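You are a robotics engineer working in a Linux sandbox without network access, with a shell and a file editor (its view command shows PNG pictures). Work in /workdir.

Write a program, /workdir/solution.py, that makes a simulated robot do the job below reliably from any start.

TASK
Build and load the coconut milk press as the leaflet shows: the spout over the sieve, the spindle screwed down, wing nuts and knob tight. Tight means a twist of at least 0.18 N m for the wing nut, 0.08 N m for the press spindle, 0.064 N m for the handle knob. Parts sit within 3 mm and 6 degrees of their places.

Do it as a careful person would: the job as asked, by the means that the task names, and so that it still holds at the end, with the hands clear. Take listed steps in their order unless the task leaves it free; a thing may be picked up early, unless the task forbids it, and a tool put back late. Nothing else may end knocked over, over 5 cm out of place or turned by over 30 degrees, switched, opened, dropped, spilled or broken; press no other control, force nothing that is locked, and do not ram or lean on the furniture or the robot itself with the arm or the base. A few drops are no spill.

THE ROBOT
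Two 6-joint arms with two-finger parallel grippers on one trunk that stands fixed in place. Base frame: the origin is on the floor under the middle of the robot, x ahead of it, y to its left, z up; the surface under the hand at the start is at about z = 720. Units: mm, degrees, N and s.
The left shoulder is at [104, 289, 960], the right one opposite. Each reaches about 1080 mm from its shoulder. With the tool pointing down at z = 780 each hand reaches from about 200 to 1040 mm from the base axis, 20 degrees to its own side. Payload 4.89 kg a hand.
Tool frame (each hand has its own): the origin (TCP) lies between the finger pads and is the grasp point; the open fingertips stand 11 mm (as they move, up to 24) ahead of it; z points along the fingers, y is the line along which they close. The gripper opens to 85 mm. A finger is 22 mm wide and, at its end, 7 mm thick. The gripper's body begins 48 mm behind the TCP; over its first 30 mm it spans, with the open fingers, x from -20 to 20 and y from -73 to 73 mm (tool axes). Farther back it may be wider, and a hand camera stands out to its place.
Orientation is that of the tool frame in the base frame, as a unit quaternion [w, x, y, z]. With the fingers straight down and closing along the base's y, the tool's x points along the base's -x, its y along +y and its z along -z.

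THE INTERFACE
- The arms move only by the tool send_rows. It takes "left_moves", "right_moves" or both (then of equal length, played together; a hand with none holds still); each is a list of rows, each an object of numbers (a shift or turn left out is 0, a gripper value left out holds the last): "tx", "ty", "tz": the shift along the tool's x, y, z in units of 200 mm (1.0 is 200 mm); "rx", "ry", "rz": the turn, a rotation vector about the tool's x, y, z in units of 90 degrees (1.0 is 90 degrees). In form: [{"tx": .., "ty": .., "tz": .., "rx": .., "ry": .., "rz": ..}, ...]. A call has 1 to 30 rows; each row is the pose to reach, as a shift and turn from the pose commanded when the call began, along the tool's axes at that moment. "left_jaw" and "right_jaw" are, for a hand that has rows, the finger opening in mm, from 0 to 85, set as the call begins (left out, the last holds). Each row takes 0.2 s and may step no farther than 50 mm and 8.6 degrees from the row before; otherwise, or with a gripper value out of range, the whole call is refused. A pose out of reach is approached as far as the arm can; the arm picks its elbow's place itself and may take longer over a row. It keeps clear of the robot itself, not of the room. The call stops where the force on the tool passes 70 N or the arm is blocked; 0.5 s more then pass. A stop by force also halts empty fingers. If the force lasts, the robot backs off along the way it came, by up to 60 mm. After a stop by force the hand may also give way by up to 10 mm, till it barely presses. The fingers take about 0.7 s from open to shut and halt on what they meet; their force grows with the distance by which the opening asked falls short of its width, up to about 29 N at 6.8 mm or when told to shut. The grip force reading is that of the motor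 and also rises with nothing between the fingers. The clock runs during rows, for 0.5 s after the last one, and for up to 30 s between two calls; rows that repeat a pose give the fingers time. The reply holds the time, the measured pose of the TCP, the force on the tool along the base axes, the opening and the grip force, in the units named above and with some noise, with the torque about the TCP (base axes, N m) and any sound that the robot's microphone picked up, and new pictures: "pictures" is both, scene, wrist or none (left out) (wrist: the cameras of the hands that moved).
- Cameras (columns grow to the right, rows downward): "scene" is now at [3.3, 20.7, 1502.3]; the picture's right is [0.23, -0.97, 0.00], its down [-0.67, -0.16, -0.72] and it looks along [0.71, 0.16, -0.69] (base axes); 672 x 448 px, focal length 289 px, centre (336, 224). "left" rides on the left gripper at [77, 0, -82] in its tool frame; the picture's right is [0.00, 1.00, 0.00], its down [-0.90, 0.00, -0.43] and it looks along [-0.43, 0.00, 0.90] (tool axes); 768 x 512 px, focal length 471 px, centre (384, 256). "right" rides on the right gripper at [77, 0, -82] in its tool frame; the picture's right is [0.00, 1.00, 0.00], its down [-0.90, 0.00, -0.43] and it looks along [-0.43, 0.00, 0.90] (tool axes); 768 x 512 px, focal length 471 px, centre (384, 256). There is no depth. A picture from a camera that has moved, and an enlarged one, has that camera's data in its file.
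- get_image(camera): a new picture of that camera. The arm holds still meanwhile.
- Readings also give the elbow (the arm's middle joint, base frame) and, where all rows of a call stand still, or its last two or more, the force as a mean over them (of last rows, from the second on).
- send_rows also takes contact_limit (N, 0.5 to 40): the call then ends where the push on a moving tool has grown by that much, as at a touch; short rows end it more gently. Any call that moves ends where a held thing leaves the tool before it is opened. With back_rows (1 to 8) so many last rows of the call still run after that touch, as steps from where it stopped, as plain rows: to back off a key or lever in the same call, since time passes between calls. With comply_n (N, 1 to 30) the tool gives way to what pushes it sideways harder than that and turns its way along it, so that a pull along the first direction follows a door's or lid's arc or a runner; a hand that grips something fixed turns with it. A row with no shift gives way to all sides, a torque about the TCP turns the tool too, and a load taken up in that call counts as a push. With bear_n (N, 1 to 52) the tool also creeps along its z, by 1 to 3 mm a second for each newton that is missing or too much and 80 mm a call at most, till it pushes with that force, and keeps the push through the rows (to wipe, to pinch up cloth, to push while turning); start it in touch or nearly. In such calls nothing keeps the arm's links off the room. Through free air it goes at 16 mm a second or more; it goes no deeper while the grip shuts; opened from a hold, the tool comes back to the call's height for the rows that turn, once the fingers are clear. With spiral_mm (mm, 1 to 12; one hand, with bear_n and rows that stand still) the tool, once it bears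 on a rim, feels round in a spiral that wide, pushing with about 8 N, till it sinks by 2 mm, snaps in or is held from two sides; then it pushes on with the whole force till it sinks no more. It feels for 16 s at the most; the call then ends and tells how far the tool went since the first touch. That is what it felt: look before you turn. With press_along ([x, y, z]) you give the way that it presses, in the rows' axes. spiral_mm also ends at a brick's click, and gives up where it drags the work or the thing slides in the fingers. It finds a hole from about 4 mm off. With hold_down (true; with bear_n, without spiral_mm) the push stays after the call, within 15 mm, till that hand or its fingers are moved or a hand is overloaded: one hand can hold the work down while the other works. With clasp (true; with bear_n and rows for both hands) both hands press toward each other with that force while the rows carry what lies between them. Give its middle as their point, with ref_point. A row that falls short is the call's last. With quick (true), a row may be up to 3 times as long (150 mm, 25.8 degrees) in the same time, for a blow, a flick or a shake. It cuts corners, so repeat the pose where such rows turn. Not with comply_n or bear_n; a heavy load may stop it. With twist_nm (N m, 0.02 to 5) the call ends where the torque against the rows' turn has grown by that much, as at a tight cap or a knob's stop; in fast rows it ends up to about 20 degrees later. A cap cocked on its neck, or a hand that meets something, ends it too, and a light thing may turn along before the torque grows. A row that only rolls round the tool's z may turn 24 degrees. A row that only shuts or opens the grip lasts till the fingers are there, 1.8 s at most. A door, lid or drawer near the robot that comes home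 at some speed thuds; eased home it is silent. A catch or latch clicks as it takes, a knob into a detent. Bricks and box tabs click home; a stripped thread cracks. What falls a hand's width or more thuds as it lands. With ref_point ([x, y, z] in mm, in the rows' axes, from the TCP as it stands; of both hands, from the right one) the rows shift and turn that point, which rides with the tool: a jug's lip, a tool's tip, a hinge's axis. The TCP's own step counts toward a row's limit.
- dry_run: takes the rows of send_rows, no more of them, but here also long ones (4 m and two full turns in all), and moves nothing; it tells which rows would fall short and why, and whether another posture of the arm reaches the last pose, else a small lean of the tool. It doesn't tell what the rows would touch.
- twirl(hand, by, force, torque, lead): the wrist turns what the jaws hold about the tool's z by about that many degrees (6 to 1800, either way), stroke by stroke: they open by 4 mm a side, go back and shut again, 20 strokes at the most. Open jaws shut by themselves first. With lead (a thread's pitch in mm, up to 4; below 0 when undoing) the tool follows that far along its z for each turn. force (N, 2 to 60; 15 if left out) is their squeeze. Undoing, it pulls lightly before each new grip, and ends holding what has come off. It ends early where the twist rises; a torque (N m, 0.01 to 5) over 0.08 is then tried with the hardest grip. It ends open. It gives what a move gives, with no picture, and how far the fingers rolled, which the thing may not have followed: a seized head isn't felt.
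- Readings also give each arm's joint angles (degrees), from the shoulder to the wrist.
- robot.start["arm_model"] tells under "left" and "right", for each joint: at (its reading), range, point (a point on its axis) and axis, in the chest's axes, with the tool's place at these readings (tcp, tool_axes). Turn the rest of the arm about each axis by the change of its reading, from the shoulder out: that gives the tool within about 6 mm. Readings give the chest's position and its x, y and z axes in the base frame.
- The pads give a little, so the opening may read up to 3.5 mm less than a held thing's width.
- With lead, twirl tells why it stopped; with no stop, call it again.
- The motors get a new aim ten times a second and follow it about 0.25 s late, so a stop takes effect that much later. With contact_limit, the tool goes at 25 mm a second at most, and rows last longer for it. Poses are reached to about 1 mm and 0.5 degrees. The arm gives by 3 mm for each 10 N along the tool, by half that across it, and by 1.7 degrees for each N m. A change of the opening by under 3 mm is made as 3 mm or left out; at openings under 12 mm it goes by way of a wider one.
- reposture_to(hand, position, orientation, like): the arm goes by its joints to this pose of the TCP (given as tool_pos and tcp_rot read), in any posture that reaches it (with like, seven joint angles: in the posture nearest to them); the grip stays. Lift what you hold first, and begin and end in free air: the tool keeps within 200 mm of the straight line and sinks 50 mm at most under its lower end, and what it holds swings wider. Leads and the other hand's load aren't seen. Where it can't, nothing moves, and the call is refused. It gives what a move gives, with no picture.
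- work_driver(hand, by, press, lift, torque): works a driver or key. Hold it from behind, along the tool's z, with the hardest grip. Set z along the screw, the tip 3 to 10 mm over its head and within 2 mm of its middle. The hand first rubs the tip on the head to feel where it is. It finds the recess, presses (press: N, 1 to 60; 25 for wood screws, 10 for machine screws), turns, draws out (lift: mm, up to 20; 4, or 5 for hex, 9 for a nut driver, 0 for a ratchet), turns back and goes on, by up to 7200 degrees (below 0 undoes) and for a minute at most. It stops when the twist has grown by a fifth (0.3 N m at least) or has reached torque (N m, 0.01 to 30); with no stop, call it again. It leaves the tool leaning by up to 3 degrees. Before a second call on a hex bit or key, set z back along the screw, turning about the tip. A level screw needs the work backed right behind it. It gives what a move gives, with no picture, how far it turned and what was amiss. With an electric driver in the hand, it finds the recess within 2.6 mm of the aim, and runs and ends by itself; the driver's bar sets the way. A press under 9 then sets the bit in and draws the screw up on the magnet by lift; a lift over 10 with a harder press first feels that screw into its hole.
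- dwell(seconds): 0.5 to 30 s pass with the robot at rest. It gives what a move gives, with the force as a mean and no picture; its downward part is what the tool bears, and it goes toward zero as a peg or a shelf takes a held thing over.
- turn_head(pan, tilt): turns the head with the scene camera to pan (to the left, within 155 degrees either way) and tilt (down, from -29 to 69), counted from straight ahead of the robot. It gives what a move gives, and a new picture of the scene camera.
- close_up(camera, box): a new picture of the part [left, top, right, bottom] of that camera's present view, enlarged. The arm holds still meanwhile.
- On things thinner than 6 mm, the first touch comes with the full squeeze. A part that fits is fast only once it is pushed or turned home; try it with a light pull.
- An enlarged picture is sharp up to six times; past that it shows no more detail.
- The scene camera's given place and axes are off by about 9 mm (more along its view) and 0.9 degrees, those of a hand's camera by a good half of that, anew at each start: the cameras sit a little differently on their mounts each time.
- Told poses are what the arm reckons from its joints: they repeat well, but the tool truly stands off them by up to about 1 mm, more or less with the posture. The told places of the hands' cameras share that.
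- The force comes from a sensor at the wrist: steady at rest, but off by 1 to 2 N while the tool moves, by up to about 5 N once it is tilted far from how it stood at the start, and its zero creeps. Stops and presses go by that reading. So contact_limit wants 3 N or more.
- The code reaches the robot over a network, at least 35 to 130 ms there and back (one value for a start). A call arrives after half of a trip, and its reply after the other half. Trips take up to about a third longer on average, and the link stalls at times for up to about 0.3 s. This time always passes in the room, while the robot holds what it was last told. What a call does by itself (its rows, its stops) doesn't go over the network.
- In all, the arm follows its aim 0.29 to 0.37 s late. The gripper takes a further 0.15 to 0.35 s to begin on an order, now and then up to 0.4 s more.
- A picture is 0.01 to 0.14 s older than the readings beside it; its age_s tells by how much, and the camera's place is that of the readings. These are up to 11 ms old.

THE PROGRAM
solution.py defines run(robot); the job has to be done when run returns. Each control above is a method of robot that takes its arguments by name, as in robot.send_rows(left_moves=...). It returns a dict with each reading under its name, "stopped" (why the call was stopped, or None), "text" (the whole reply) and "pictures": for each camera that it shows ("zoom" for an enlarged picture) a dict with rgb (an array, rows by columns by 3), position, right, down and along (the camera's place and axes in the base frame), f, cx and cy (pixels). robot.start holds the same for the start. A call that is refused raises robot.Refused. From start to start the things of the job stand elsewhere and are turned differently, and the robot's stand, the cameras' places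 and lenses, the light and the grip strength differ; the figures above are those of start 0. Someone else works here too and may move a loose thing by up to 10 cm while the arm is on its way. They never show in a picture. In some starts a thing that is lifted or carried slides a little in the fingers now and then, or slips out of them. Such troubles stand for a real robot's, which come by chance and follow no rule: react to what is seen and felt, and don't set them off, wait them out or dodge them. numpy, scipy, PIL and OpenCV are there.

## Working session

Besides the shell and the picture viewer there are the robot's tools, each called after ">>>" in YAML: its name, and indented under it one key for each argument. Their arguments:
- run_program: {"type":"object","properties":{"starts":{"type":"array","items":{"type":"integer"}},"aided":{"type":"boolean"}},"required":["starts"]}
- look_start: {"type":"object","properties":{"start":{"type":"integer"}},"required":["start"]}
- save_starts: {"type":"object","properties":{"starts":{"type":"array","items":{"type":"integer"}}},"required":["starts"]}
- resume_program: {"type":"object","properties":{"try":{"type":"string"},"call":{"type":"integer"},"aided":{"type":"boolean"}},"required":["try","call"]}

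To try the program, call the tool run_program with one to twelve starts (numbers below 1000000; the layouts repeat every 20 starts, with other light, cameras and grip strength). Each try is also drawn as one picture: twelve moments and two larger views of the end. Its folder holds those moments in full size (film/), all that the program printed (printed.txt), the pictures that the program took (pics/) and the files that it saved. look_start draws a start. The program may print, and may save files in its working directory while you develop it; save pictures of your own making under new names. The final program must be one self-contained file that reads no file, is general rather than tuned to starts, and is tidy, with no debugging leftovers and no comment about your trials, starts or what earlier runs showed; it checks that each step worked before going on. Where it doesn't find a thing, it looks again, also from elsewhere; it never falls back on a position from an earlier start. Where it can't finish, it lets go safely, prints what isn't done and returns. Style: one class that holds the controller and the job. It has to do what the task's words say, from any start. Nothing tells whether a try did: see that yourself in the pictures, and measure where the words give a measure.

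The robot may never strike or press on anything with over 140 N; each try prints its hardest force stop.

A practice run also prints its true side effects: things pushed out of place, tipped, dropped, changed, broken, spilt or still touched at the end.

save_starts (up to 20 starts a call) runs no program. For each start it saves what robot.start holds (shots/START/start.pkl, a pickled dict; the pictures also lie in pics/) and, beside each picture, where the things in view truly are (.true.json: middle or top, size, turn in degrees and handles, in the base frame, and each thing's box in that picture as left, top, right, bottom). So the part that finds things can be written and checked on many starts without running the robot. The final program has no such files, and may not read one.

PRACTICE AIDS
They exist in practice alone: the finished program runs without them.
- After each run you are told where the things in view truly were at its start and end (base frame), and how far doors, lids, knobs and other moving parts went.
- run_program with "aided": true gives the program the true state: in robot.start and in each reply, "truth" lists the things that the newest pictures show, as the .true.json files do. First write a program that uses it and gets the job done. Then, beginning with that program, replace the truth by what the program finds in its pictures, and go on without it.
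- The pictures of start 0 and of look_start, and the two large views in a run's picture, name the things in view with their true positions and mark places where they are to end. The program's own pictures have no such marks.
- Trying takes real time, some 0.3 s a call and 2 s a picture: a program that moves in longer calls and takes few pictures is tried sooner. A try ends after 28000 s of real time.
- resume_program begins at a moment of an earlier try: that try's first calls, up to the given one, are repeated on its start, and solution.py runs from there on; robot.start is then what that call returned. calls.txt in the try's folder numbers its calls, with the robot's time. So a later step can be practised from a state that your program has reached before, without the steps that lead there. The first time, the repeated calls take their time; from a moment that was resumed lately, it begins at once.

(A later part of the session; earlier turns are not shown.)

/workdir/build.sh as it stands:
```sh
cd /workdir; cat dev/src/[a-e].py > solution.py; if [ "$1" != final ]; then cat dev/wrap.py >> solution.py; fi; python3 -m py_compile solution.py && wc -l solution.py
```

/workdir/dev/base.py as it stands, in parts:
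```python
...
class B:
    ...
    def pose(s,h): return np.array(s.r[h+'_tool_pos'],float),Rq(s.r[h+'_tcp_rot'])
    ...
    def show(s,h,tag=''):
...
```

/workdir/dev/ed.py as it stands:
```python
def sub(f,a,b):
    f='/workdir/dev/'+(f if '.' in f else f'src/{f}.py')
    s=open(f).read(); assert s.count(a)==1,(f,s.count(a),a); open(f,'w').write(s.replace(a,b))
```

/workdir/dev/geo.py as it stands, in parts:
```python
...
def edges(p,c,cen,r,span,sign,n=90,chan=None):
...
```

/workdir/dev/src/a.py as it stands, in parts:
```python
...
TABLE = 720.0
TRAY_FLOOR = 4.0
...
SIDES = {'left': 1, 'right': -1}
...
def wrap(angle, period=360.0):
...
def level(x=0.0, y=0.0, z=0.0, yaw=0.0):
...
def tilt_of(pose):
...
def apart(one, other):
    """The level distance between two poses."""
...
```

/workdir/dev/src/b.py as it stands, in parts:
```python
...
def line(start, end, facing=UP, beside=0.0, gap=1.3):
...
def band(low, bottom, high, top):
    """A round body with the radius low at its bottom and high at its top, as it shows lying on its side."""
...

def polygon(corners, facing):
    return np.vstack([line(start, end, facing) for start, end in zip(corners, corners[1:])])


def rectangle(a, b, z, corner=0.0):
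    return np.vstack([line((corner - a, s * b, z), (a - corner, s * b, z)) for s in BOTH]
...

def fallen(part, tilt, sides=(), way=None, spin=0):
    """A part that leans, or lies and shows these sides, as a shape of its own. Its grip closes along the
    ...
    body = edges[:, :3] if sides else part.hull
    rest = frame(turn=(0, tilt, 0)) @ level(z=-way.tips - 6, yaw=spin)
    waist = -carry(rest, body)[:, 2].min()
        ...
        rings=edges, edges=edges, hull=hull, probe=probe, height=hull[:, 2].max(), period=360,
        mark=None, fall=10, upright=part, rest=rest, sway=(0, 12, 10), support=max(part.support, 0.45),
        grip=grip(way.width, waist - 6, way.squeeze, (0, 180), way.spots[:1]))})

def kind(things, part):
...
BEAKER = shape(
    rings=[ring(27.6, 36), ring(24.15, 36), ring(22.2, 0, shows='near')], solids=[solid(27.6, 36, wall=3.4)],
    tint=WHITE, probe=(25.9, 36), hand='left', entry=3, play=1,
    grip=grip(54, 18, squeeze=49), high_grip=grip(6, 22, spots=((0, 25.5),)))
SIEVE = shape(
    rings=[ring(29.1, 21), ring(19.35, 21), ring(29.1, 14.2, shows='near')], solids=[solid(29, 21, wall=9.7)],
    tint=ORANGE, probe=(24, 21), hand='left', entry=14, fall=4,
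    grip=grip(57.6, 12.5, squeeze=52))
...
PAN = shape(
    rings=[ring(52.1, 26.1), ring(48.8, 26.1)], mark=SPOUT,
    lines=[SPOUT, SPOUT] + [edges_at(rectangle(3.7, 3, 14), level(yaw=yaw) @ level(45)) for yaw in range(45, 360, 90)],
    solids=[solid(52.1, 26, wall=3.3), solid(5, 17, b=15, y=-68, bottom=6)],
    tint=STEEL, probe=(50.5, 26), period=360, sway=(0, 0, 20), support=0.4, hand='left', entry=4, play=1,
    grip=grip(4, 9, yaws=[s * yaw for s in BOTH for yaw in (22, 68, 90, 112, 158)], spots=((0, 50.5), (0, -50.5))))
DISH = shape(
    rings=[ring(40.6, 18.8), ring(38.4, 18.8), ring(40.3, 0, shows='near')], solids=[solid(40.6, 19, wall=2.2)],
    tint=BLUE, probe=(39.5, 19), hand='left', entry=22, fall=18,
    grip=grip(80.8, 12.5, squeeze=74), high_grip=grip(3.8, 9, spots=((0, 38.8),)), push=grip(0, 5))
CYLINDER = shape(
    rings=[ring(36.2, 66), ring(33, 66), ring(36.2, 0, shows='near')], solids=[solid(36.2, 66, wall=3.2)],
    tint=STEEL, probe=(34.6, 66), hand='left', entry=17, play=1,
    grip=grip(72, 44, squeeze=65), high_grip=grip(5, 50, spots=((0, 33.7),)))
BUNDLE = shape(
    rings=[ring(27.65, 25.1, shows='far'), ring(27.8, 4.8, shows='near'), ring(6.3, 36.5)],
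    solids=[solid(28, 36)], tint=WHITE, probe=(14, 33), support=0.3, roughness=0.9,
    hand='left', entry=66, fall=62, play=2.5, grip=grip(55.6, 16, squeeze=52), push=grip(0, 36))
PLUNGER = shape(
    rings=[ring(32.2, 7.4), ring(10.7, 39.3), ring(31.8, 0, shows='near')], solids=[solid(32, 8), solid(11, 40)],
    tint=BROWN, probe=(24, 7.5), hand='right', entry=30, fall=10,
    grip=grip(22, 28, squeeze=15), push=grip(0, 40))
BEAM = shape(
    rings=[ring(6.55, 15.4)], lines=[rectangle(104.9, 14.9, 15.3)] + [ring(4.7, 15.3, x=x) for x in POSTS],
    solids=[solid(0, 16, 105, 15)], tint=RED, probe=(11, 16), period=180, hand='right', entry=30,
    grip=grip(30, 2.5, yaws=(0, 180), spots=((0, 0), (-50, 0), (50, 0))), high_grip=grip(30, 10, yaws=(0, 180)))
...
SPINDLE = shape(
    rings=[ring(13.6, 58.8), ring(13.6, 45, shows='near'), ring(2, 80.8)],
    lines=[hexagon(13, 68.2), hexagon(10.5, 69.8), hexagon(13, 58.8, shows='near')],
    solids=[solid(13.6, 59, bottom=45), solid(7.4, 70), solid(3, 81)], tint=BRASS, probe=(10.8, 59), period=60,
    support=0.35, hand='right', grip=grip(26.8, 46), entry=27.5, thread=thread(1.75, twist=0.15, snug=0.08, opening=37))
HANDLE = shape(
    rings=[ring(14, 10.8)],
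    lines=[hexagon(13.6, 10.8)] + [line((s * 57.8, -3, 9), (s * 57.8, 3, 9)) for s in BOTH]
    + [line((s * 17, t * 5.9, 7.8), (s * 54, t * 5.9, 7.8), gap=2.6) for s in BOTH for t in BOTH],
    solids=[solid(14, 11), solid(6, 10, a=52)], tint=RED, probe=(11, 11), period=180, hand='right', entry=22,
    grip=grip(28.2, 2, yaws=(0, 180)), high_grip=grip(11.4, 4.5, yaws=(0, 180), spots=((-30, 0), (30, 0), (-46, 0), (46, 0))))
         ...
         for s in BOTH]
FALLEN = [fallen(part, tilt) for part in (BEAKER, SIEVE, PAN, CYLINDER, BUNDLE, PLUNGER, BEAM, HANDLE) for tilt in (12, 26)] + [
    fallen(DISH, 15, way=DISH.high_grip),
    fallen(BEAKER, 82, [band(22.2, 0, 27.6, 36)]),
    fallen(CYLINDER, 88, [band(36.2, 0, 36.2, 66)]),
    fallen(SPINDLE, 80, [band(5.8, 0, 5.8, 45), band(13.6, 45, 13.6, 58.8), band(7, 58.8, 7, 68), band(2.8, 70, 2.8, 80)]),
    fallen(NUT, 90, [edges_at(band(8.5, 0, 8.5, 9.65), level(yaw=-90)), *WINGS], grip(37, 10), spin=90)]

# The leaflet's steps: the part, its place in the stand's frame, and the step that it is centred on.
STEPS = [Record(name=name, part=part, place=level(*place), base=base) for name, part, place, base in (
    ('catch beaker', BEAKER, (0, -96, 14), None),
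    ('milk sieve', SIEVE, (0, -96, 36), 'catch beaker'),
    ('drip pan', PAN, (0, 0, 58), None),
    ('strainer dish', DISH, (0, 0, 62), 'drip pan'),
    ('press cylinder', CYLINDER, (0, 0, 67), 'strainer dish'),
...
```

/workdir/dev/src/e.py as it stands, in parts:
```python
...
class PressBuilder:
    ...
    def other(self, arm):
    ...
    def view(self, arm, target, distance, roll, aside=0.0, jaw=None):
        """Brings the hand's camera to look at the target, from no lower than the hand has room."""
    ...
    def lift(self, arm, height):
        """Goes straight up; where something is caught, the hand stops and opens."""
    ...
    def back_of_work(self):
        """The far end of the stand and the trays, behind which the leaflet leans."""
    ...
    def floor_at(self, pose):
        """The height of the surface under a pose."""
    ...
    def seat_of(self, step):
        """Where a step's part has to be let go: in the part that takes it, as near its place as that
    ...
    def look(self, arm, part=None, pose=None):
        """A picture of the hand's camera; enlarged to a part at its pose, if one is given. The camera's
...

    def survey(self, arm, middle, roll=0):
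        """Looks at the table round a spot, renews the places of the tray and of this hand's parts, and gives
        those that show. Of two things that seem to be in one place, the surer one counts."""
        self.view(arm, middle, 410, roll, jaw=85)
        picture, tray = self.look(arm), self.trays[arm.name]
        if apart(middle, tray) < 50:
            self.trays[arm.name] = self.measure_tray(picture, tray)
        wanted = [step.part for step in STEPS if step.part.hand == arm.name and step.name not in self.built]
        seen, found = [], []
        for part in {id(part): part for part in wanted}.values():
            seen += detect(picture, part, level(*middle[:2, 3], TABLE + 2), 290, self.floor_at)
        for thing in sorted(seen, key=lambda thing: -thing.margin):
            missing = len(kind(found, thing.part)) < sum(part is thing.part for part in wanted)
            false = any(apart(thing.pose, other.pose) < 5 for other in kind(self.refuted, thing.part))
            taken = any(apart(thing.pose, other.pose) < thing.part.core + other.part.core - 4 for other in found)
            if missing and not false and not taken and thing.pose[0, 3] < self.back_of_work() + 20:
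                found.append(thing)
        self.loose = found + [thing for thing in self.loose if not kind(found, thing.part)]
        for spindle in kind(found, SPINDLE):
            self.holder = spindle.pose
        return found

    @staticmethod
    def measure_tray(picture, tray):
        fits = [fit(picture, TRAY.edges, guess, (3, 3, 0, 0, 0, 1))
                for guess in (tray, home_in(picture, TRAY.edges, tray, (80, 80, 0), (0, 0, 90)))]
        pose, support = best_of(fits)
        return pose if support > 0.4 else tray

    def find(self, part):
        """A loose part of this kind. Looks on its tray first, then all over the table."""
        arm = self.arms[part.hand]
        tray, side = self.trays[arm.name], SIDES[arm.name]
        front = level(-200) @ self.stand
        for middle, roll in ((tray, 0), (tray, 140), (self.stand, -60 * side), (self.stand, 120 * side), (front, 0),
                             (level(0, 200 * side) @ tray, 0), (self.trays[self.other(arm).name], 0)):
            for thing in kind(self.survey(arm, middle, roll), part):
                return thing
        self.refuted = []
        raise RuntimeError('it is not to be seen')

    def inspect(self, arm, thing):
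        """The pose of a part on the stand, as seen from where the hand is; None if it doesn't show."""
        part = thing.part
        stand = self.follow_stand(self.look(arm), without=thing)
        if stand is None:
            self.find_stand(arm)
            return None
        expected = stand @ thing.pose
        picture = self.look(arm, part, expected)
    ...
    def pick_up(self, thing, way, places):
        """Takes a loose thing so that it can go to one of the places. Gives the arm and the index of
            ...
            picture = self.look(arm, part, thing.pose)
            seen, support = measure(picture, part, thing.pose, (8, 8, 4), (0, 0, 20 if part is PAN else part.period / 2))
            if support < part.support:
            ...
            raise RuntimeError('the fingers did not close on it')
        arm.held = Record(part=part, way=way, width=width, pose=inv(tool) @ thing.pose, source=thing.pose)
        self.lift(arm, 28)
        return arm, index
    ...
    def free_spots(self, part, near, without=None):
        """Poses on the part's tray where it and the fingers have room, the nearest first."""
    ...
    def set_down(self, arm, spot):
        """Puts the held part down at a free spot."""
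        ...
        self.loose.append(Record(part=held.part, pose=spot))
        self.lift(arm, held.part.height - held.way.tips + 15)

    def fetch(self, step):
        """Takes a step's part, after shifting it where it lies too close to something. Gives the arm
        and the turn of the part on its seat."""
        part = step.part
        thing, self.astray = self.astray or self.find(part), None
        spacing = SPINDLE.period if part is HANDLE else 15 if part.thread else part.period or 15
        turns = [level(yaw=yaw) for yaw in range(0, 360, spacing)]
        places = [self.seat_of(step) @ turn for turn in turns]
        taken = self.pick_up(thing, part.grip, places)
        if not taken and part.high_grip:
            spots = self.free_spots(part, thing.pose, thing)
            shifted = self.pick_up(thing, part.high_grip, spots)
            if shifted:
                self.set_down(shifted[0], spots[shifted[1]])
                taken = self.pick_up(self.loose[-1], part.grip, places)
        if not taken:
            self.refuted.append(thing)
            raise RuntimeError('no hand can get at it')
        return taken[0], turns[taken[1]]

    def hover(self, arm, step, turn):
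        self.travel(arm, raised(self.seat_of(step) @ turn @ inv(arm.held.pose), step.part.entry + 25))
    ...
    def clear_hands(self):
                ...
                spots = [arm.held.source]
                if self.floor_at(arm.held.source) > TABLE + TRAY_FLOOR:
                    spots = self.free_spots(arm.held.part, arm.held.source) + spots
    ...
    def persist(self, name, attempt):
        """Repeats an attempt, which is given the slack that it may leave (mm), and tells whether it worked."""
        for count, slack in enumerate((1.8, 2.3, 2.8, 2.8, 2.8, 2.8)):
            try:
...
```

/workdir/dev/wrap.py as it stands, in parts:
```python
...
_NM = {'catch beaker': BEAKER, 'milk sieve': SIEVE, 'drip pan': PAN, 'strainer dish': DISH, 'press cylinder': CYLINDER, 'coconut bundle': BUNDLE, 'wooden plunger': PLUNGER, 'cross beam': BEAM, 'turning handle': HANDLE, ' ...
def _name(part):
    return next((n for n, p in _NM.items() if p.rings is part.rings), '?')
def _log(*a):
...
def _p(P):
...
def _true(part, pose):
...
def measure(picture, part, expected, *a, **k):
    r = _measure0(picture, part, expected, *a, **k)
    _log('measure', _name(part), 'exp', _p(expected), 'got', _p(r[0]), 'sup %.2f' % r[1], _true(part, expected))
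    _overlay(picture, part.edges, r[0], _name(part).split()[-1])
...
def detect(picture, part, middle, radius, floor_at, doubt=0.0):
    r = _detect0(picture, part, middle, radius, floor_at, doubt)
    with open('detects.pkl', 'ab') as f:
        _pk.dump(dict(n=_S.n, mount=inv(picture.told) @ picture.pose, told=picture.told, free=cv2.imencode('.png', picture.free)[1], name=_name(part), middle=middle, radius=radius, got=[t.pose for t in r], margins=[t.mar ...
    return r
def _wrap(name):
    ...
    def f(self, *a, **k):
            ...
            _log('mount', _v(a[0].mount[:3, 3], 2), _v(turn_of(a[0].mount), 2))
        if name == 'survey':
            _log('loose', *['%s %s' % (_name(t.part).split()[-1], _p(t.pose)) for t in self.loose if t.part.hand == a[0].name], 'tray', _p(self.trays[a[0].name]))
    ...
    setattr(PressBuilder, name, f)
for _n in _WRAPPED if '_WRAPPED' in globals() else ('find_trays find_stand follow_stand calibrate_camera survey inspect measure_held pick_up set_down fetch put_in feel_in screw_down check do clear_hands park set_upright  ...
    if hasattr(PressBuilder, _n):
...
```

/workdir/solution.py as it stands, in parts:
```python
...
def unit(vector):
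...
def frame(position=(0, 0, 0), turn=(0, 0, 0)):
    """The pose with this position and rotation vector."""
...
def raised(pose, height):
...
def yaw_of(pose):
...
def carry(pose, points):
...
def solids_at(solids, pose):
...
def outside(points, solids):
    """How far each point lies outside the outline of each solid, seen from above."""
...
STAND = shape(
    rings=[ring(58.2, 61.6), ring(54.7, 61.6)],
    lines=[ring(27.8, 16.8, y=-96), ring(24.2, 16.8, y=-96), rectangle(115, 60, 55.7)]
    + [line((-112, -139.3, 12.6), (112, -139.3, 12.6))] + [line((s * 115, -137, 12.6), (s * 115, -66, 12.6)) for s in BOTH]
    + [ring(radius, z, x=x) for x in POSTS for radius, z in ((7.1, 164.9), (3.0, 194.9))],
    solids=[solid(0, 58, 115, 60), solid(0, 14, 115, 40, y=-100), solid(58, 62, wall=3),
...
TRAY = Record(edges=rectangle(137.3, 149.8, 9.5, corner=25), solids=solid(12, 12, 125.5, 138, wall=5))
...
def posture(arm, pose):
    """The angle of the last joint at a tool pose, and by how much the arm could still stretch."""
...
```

```bash
cd /workdir/dev; python3 - <<'E'
from ed import sub
sub('b','''def polygon(corners, facing):
    return np.vstack([line(start, end, facing) for start, end in zip(corners, corners[1:])])


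''','')
sub('b','''def fallen(part, tilt, sides=(), way=None, spin=0):''','''def fallen(part, tilt, sides=(), way=None):''')
sub('b','''level(z=-way.tips - 6, yaw=spin)''','''level(z=-way.tips - 6)''')
sub('b','''mark=None, fall=10, upright=part, rest=rest, sway=(0, 12, 10), support=max(part.support, 0.45),
''','''mark=None, fall=10, upright=part, rest=rest, sway=(0, 12, 10), high_grip=None,
''')
s=open('src/b.py').read()
a=s.index('WINGS = '); b=s.index("# The leaflet's steps")
s=s[:a]+'''FALLEN = [fallen(part, tilt) for part in (BEAKER, SIEVE, PAN, CYLINDER, BUNDLE, PLUNGER, BEAM, HANDLE)
          for tilt in (12, 26)]
FALLEN += [fallen(DISH, 15, way=DISH.high_grip),
           fallen(BEAKER, 82, [band(22.2, 0, 27.6, 36)]),
           fallen(CYLINDER, 88, [band(36.2, 0, 36.2, 66)]),
           fallen(SPINDLE, 80, [band(5.8, 0, 5.8, 45), band(13.6, 45, 13.6, 58.8), band(7, 58.8, 7, 68),
                                band(2.8, 70, 2.8, 80)])]

'''+s[b:]
open('src/b.py','w').write(s)

s=open('src/e.py').read()
a=s.index('    def survey('); b=s.index('    @staticmethod\n    def measure_tray')
s=s[:a]+'''    def survey(self, arm, middle, roll=0):
        """Looks at the table round a spot and renews the places of the tray and of this hand's parts. Of two
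        things that seem to be in one place, the surer one counts. Gives the picture and the parts that show."""
        self.view(arm, middle, 410, roll, jaw=85)
        picture, tray = self.look(arm), self.trays[arm.name]
        if apart(middle, tray) < 50:
            self.trays[arm.name] = self.measure_tray(picture, tray)
        wanted = [step.part for step in STEPS if step.part.hand == arm.name and step.name not in self.built]
        found = []
        for thing in self.candidates({id(part): part for part in wanted}.values(), [(picture, middle)]):
            missing = len(kind(found, thing.part)) < sum(part is thing.part for part in wanted)
            taken = any(apart(thing.pose, other.pose) < thing.part.core + other.part.core - 4 for other in found)
            if missing and not taken:
                found.append(thing)
        self.loose = found + [thing for thing in self.loose if not kind(found, thing.part)]
        if self.holder is None and kind(found, SPINDLE):
            self.holder = kind(found, SPINDLE)[0].pose
        return picture, found

    def candidates(self, parts, views):
        """What seems to be one of the parts in the views, each a picture and its middle; the likeliest first."""
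        seen = [thing for picture, middle in views for part in parts
                for thing in detect(picture, part, level(*middle[:2, 3], TABLE + 2), 290, self.floor_at)
                if thing.pose[0, 3] < self.back_of_work() + 20
                and all(apart(thing.pose, other.pose) > 5 for other in kind(self.refuted, part))]
        return sorted(seen, key=lambda thing: 0.2 * (self.floor_at(thing.pose) > TABLE + TRAY_FLOOR) - thing.margin)

'''+s[b:]
a=s.index('    def find(self'); b=s.index('    def inspect(')
s=s[:a]+'''    def find(self, part):
        """A loose part of this kind. Looks on its tray first, then all over the table, and at last for one
        that leans, lies on its side or stands in another."""
        arm, views = self.arms[part.hand], []
        tray, side = self.trays[arm.name], SIDES[arm.name]
        for middle, roll in ((tray, 0), (tray, 140), (self.stand, -60 * side), (self.stand, 120 * side),
                             (level(-200) @ self.stand, 0), (level(0, 200 * side) @ tray, 0),
                             (self.trays[self.other(arm).name], 0), (tray, -100)):
            picture, found = self.survey(arm, middle, roll)
            for thing in kind(found, part):
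                return thing
            views.append((picture, middle))
        self.loose = [thing for thing in self.loose if thing.part is not part]
        for thing in self.candidates([part] + [one for one in FALLEN if one.upright is part], views):
            if all(apart(thing.pose, other.pose) > other.part.core or other.part is PAN for other in self.loose):
                return thing
        self.refuted = []
        raise RuntimeError('it is not to be seen')

'''+s[b:]
open('src/e.py','w').write(s)

sub('e','''        part = thing.part
        own = self.arms[part.hand]
''','''        part = thing.part
        own, places = self.arms[part.hand], [place @ inv(part.rest) for place in places]
''')
sub('e','''(8, 8, 4), (0, 0, 20 if part is PAN else part.period / 2))''','''(8, 8, 4), part.sway)''')
sub('e','''        arm.held = Record(part=part, way=way, width=width, pose=inv(tool) @ thing.pose, source=thing.pose)
''','''        arm.held = Record(part=part.upright or part, way=way, width=width, pose=inv(tool) @ thing.pose @ part.rest,
                          source=thing.pose, fallen=bool(part.upright))
''')
sub('e','''        self.lift(arm, held.part.height - held.way.tips + 15)
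''','''        self.lift(arm, min(held.part.height, 45) + 10)

    def shift(self, thing, way):
        """Stands a thing at a free spot of its tray, and tells whether a hand could get at it."""
        part = thing.part.upright or thing.part
        spots = self.free_spots(part, thing.pose, thing)
        if thing.part.upright and not part.period:
            spots = [spot @ level(yaw=yaw) for spot in spots for yaw in range(0, 360, 30)]
        taken = self.pick_up(thing, way, spots)
        if taken:
            self.set_down(taken[0], spots[taken[1]])
        return bool(taken)
''')
s=open('src/e.py').read()
a=s.index('    def fetch('); b=s.index('    def hover(')
s=s[:a]+'''    def fetch(self, step):
        """Takes a step's part, after shifting it where it has fallen over or lies too close to something.
        Gives the arm and the turn of the part on its seat."""
        part = step.part
        thing, self.astray = self.astray or self.find(part), None
        if thing.part.upright and part is not SPINDLE and self.shift(thing, thing.part.grip):
            thing = self.find(part)
        spacing = SPINDLE.period if part is HANDLE else 15 if part.thread else part.period or 15
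        turns = [level(yaw=yaw) for yaw in range(0, 360, spacing)]
        places = [self.seat_of(step) @ turn for turn in turns]
        taken = self.pick_up(thing, thing.part.grip, places)
        if not taken and thing.part.high_grip and self.shift(thing, part.high_grip):
            taken = self.pick_up(self.loose[-1], part.grip, places)
        if not taken:
            self.refuted.append(thing)
            raise RuntimeError('no hand can get at it')
        return taken[0], turns[taken[1]]

'''+s[b:]
open('src/e.py','w').write(s)
sub('e','''                if self.floor_at(arm.held.source) > TABLE + TRAY_FLOOR:''','''                if arm.held.fallen or self.floor_at(arm.held.source) > TABLE + TRAY_FLOOR:''')
sub('e','''(1.8, 2.3, 2.8, 2.8, 2.8, 2.8)''','''[1.8, 2.3] + [2.8] * 6''')
E
cd /workdir; python3 - <<'E'
s=open('dev/wrap.py').read()
s=s.replace("return next((n for n, p in _NM.items() if p.rings is part.rings), '?')","return next((n for n, p in _NM.items() if p.rings is (part.upright or part).rings), '?')")
s=s.replace("_log('measure', _name(part), 'exp'","_log('measure', _name(part), 'FALLEN%.0f' % tilt_of(part.rest) if part.upright else '', 'exp'")
s=s.replace("'find_trays find_stand","'find shift find_trays find_stand")
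s=s.replace("        if name == 'survey':","        if name == 'find':\n            _log('found', _name(r.part), 'rest %.0f' % tilt_of(r.part.rest), _p(r.pose), 'margin %.2f' % r.margin, _true(r.part, r.pose))\n        if name == 'survey':")
s=s.replace("    with open('detects.pkl', 'ab') as f:\n","    with open('detects.pkl' if not part.upright else 'detects_fallen.pkl', 'ab') as f:\n")
open('dev/wrap.py','w').write(s)
E
bash build.sh; cd dev; cat t_plan.py; time python3 t_fall.py
```

```text
1505 solution.py
import time,pickle,sys,glob,json
exec(''.join(open(f'/workdir/dev/src/{k}.py').read() for k in 'abcde'))
NM={'catch beaker':BEAKER,'milk sieve':SIEVE,'drip pan':PAN,'strainer dish':DISH,'press cylinder':CYLINDER,'coconut bundle':BUNDLE,'wooden plunger':PLUNGER,'cross beam':BEAM,'turning handle':HANDLE,'wing nut':NUT,'press spindle':SPINDLE,'handle knob':KNOB}
def truth(s):
    T={}
    for f in glob.glob(f'/workdir/shots/{s}/pics/*.true.json'):
        t=json.load(open(f)); t=t['things'] if isinstance(t,dict) else t
        for x in t: T[x['name'],tuple(x['centre']) if x['name']=='wing nut' else 0]=x
    f=glob.glob(f'/workdir/runs/02[23]_start{s+20}/log.pkl')
    if f:
        for e in pickle.load(open(f[0],'rb')):
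            for x in e['truth']: T.setdefault((x['name'],tuple(x['centre']) if x['name']=='wing nut' else 0),x)
    return list(T.values())
def tp(t):
    P=level(*t['centre'][:2],724 if t['foot_top_z'][0]>722 else 720,t['yaw'])
    return P@level(0,{'drip pan':17,'press stand':40}.get(t['name'],0))
def world(s):
    B=PressBuilder(Record(start=pickle.load(open(f'/workdir/shots/{s}/start.pkl','rb'))))
    for t in truth(s):
        if t['name']=='press stand': B.stand=tp(t)
        elif 'tray' in t['name'] and 'teal' in t['name']: B.trays['left' if 'press' in t['name'] else 'right']=level(*t['centre'][:2],720,t['yaw'])
        elif t['name'] in NM: B.loose.append(Record(part=NM[t['name']],pose=tp(t)))
        if t['name']=='press spindle': B.holder=tp(t)
    if 'right' not in B.trays: B.trays['right']=level(*B.holder[:2,3],720,yaw_of(B.holder))@level(85,5)
    return B
if __name__=='__main__':
  for s in [int(a) for a in sys.argv[1:]] or range(20):
    B=world(s); out=[]; t0=time.time()
    for st in STEPS:
        part=st.part; th=[t for t in B.loose if t.part is part]
        turns=[level(yaw=y) for y in range(0,360,60 if part is HANDLE else 15 if part is NUT else part.period or 15)]
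        txt=st.name.split()[-1][:4]+':'
        if th:
            th=th[0]; places=[B.seat_of(st)@t for t in turns]
            for arm in (B.arms[part.hand],B.other(B.arms[part.hand])):
                pl=plan_carry(arm,part,part.grip,th.pose,places,B.obstacles(th))
                if pl: break
            if pl:
                h=pl[0]; txt+=('' if arm.name==part.hand else arm.name[0].upper())+'%d'%round(-np.degrees(np.arcsin(h[2,0])))+('o' if part is BEAM and abs(h[0,3])>30 else '')
            else:
                sp=B.free_spots(part,th.pose,th) if part.high_grip else []
                pl=sp and plan_carry(B.arms[part.hand],part,part.high_grip,th.pose,sp,B.obstacles(th))
                txt+='shift%d'%apart(sp[pl[1]],th.pose) if pl else 'NONE'
            B.forget(th)
        th=B.built[st.name]=Record(part=part,pose=st.place.copy())
        if part.thread:
            pl=plan_turning([B.arms['right'],B.arms['left']],part,B.stand@st.place,B.obstacles(th))
            txt+='/NONE' if pl is None else '/%s%s%s'%(pl.arm.name[0],'s%d'%round(tilt_of(pl.axis)) if tilt_of(pl.axis)>.5 else '','' if pl.upright else 'c%d_%d'%(round(180-tilt_of(pl.hold)),pl.first-pl.last))
        out.append(txt)
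    print(s,' '.join(out),'%.0fs'%(time.time()-t0),flush=True)
035/103:57 catch beaker tilt 82 13s v82 sup 0.92 err 0.8 dz 1.6 tilt 82 | v12 sup 0.50 err 212.8 dz -1.4 tilt 7 | v82 sup 0.49 err 233.8 dz 0.3 tilt 86 | v82 sup 0.48 err 239.1 dz -0.0 tilt 86
035/113:70 catch beaker tilt 82 13s v82 sup 0.91 err 0.4 dz 0.8 tilt 82 | v12 sup 0.63 err 235.7 dz -2.0 tilt 6 | v82 sup 0.52 err 233.3 dz 0.3 tilt 85 | v82 sup 0.51 err 228.0 dz 0.1 tilt 85
037/101:70 milk sieve tilt 20 7s v26 sup 0.83 err 1.0 dz 1.4 tilt 21 | v12 sup 0.82 err 0.5 dz 0.4 tilt 20 | v12 sup 0.53 err 224.4 dz 0.1 tilt 17 | v12 sup 0.52 err 219.6 dz 0.3 tilt 13
037/101:92 press cylinder tilt 81 10s v88 sup 0.81 err 372.8 dz -1.4 tilt 98 | v88 sup 0.67 err 355.2 dz -1.5 tilt 98 | v88 sup 0.64 err 0.9 dz -1.0 tilt 98 | v88 sup 0.62 err 214.4 dz -2.4 tilt 93
037/101:200 wing nut tilt 90 0s 
037/101:292 press spindle tilt 80 8s v80 sup 0.62 err 1.6 dz -1.1 tilt 80 | v80 sup 0.39 err 168.8 dz -0.4 tilt 79 | v80 sup 0.36 err 36.1 dz -1.2 tilt 83
038/103:182 wooden plunger tilt 12 7s v12 sup 0.68 err 0.7 dz 0.2 tilt 12 | v26 sup 0.65 err 0.8 dz 3.6 tilt 12 | v26 sup 0.55 err 1.9 dz 4.4 tilt 12 | v12 sup 0.53 err 2.2 dz -1.7 tilt 6
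038/103:320 press spindle tilt 70 11s v80 sup 0.42 err 2.5 dz -4.5 tilt 72
038/113:57 milk sieve tilt 20 9s v26 sup 0.88 err 0.8 dz -0.1 tilt 20 | v12 sup 0.88 err 1.3 dz -1.3 tilt 19 | v12 sup 0.87 err 0.7 dz 0.4 tilt 19 | v26 sup 0.74 err 0.8 dz 5.1 tilt 19
038/113:78 press cylinder tilt 26 10s v26 sup 0.81 err 0.8 dz -0.0 tilt 26 | v88 sup 0.75 err 250.0 dz -6.5 tilt 91 | v88 sup 0.75 err 250.4 dz -6.5 tilt 91 | v88 sup 0.71 err 230.0 dz -6.9 tilt 91
038/113:292 press spindle tilt 75 9s v80 sup 0.66 err 0.6 dz -4.5 tilt 74 | v80 sup 0.46 err 238.8 dz -1.9 tilt 91 | v80 sup 0.44 err 12.5 dz -4.1 tilt 77 | v80 sup 0.41 err 152.8 dz -7.6 tilt 78
038/119:296 press spindle tilt 90 9s 
real	1m51.973s
user	1m50.119s
sys	0m0.935s
```

```bash
cd /workdir; cat > dev/exp_drop2.py <<'E'


def _tell(self, part, tag):
    self.view(self.arms[part.hand], self.trays[part.hand], 410, 0, jaw=85)
    self.look(self.arms[part.hand])
    ts = [t for t in _S.truth if t['name'] == _name(part)]
    print(tag, _name(part), 'call', _S.n, [(t['centre'], t['tilt']) for t in ts], flush=True)


def _drop(self, step, mode, rng):
    arm, turn = self.fetch(step)
    held, part = arm.held, step.part
    tray = self.trays[part.hand]
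    if mode == 'rim':
        side = SIDES[part.hand]
        solids = np.vstack([solids_at(t.part.solids, t.pose) for t in self.loose] + [solids_at(STAND.solids, self.stand)])
        rim = carry(tray, TRAY.edges[:, :3])
        rim = rim[rim[:, 0] < tray[0, 3] + 60]
        free = rim[outside(rim, solids).min(1) > part.core + (100 if part in () else 40)]
        p = free[rng.integers(len(free))]
        p = p + unit((tray[:3, 3] - p) * (1, 1, 0)) * (0.45 * part.core if part.period != 180 else 30)
        spot = level(p[0], p[1], 736, yaw_of(held.source))
        goal = spot @ inv(held.pose)
    else:
        spots = self.free_spots(CYLINDER if part.hand == 'left' else HANDLE, held.source)
        spot = level(*spots[0][:2, 3], 745 if part is not SPINDLE else 760, yaw_of(held.source))
        goal = spot @ inv(held.pose)
        goal = goal @ frame(turn=(0, -50 if part is not SPINDLE else -30, 0))
        if posture(arm, goal)[1] < 5:
            goal = goal @ frame(turn=(0, 100 if part is not SPINDLE else 60, 0))
    self.travel(arm, raised(goal, 40))
    self.move(arm, goal)
    self.let_go(arm)
    self.lift(arm, 70)
    _tell(self, part, 'DROPPED ' + mode)


def _drop_run(self):
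    rng = np.random.default_rng(int(abs(self.tool(self.arms['left'])[0, 3]) * 100))
    self.prepare()
    steps = {s.name: Record(**{**vars(s), 'base': None}) for s in STEPS}
    for name, mode in (('catch beaker', 'lie'), ('catch beaker', 'rim'), ('milk sieve', 'rim'), ('press cylinder', 'rim'), ('drip pan', 'rim'),
                       ('strainer dish', 'rim'), ('coconut bundle', 'rim'), ('press cylinder', 'lie'), ('plunger', 'rim'), ('turning handle', 'rim'), ('cross beam', 'rim'), ('press spindle', 'lie')):
        step = steps[name]
        try:
            self.clear_hands()
            if step.part is SPINDLE:
                self.persist('beam', lambda slack: self.do(steps['cross beam'], slack))
            _drop(self, step, mode, rng)
        except Exception as e:
            print('ERR', name, repr(e))
            continue
        def again(slack):
            arm, turn = self.fetch(step)
            if step.part is SPINDLE:
                self.put_in(arm, step, turn)
                self.check(arm, step, slack, (None, -70, 70))
        ok = self.persist(name, again)
        self.persist('clear', lambda _: self.clear_hands())
        _tell(self, step.part, 'RECOVERED' if ok else 'FAILED')
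    self.park_both()
PressBuilder.run = _drop_run
E
bash build.sh; cat dev/exp_drop2.py >> solution.py; cd dev; timeout 500 python3 t_plan.py
```

```text
1505 solution.py
0 beak:0 siev:0 pan:0 dish:0 cyli:0 bund:0 plun:6 beam:0o nut:shift31/l nut:0/r spin:-12/l hand:-12 knob:12/l 10s
1 beak:0 siev:0 pan:0 dish:0 cyli:0 bund:0 plun:0 beam:0 nut:0/r nut:-6/r spin:0/r hand:0 knob:0/r 6s
2 beak:0 siev:0 pan:0 dish:0 cyli:0 bund:0 plun:-18 beam:shift40 nut:-36/l nut:shift31/l spin:-24/l hand:-36 knob:-24/l 11s
3 beak:0 siev:0 pan:0 dish:0 cyli:0 bund:0 plun:0 beam:0 nut:0/r nut:-6/r spin:0/r hand:0 knob:0/r 6s
4 beak:-6 siev:-6 pan:0 dish:0 cyli:0 bund:0 plun:0 beam:0 nut:0/r nut:shift34/r spin:0/r hand:shift125 knob:0/r 7s
5 beak:0 siev:0 pan:0 dish:0 cyli:0 bund:0 plun:-12 beam:-6o nut:-24/ls6 nut:0/r spin:-12/l hand:shift21 knob:-12/l 11s
6 beak:0 siev:0 pan:0 dish:0 cyli:0 bund:0 plun:0 beam:0 nut:shift129/r nut:0/r spin:0/r hand:0 knob:0/r 6s
7 beak:0 siev:0 pan:0 dish:0 cyli:0 bund:0 plun:0 beam:0 nut:0/r nut:shift35/r spin:0/r hand:0 knob:-12/r 7s
8 beak:0 siev:0 pan:6 dish:-18 cyli:-18 bund:-18 plun:6 beam:0o nut:12/ls3 nut:0/r spin:6/rs3 hand:6 knob:6/rc18_145 9s
9 beak:0 siev:0 pan:0 dish:12 cyli:-12 bund:-12 plun:-12 beam:-18 nut:-18/l nut:shift24/rs3 spin:-12/rc18_125 hand:12 knob:-12/rc18_115 12s
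10 beak:0 siev:0 pan:0 dish:0 cyli:0 bund:0 plun:0 beam:0 nut:0/r nut:-18/l spin:6/r hand:-6 knob:6/l 6s
11 beak:0 siev:0 pan:0 dish:0 cyli:0 bund:0 plun:0 beam:0 nut:NONE/r nut:0/r spin:0/r hand:0 knob:0/r 6s
12 beak:0 siev:0 pan:12 dish:-18 cyli:-18 bund:-18 plun:12 beam:-24 nut:shift31/ls9 nut:shift35/rs3 spin:-18/rc26_115 hand:18 knob:-18/rc26_105 12s
13 beak:0 siev:0 pan:0 dish:0 cyli:0 bund:0 plun:0 beam:0 nut:0/r nut:0/r spin:0/r hand:0 knob:0/r 6s
14 beak:0 siev:0 pan:0 dish:6 cyli:6 bund:6 plun:0 beam:0o nut:0/r nut:-24/r spin:0/r hand:0 knob:0/r 6s
15 beak:0 siev:0 pan:0 dish:0 cyli:0 bund:0 plun:0 beam:0 nut:6/r nut:18/r spin:0/r hand:0 knob:0/r 7s
16 beak:0 siev:0 pan:6 dish:-18 cyli:-18 bund:-12 plun:0 beam:0 nut:-30/ls3 nut:0/r spin:6/rs3 hand:6 knob:6/rs3 9s
17 beak:18 siev:-18 pan:0 dish:0 cyli:0 bund:0 plun:0 beam:0 nut:-6/r nut:-12/l spin:0/r hand:0 knob:0/r 12s
18 beak:24 siev:-24 pan:-6 dish:-6 cyli:6 bund:6 plun:-18 beam:-36 nut:-12/rs9 nut:shift12/l spin:-24/ls3 hand:shift75 knob:-24/lc18_155 16s
19 beak:0 siev:0 pan:0 dish:0 cyli:0 bund:0 plun:0 beam:0 nut:0/r nut:0/r spin:0/r hand:0 knob:-12/r 7s
```

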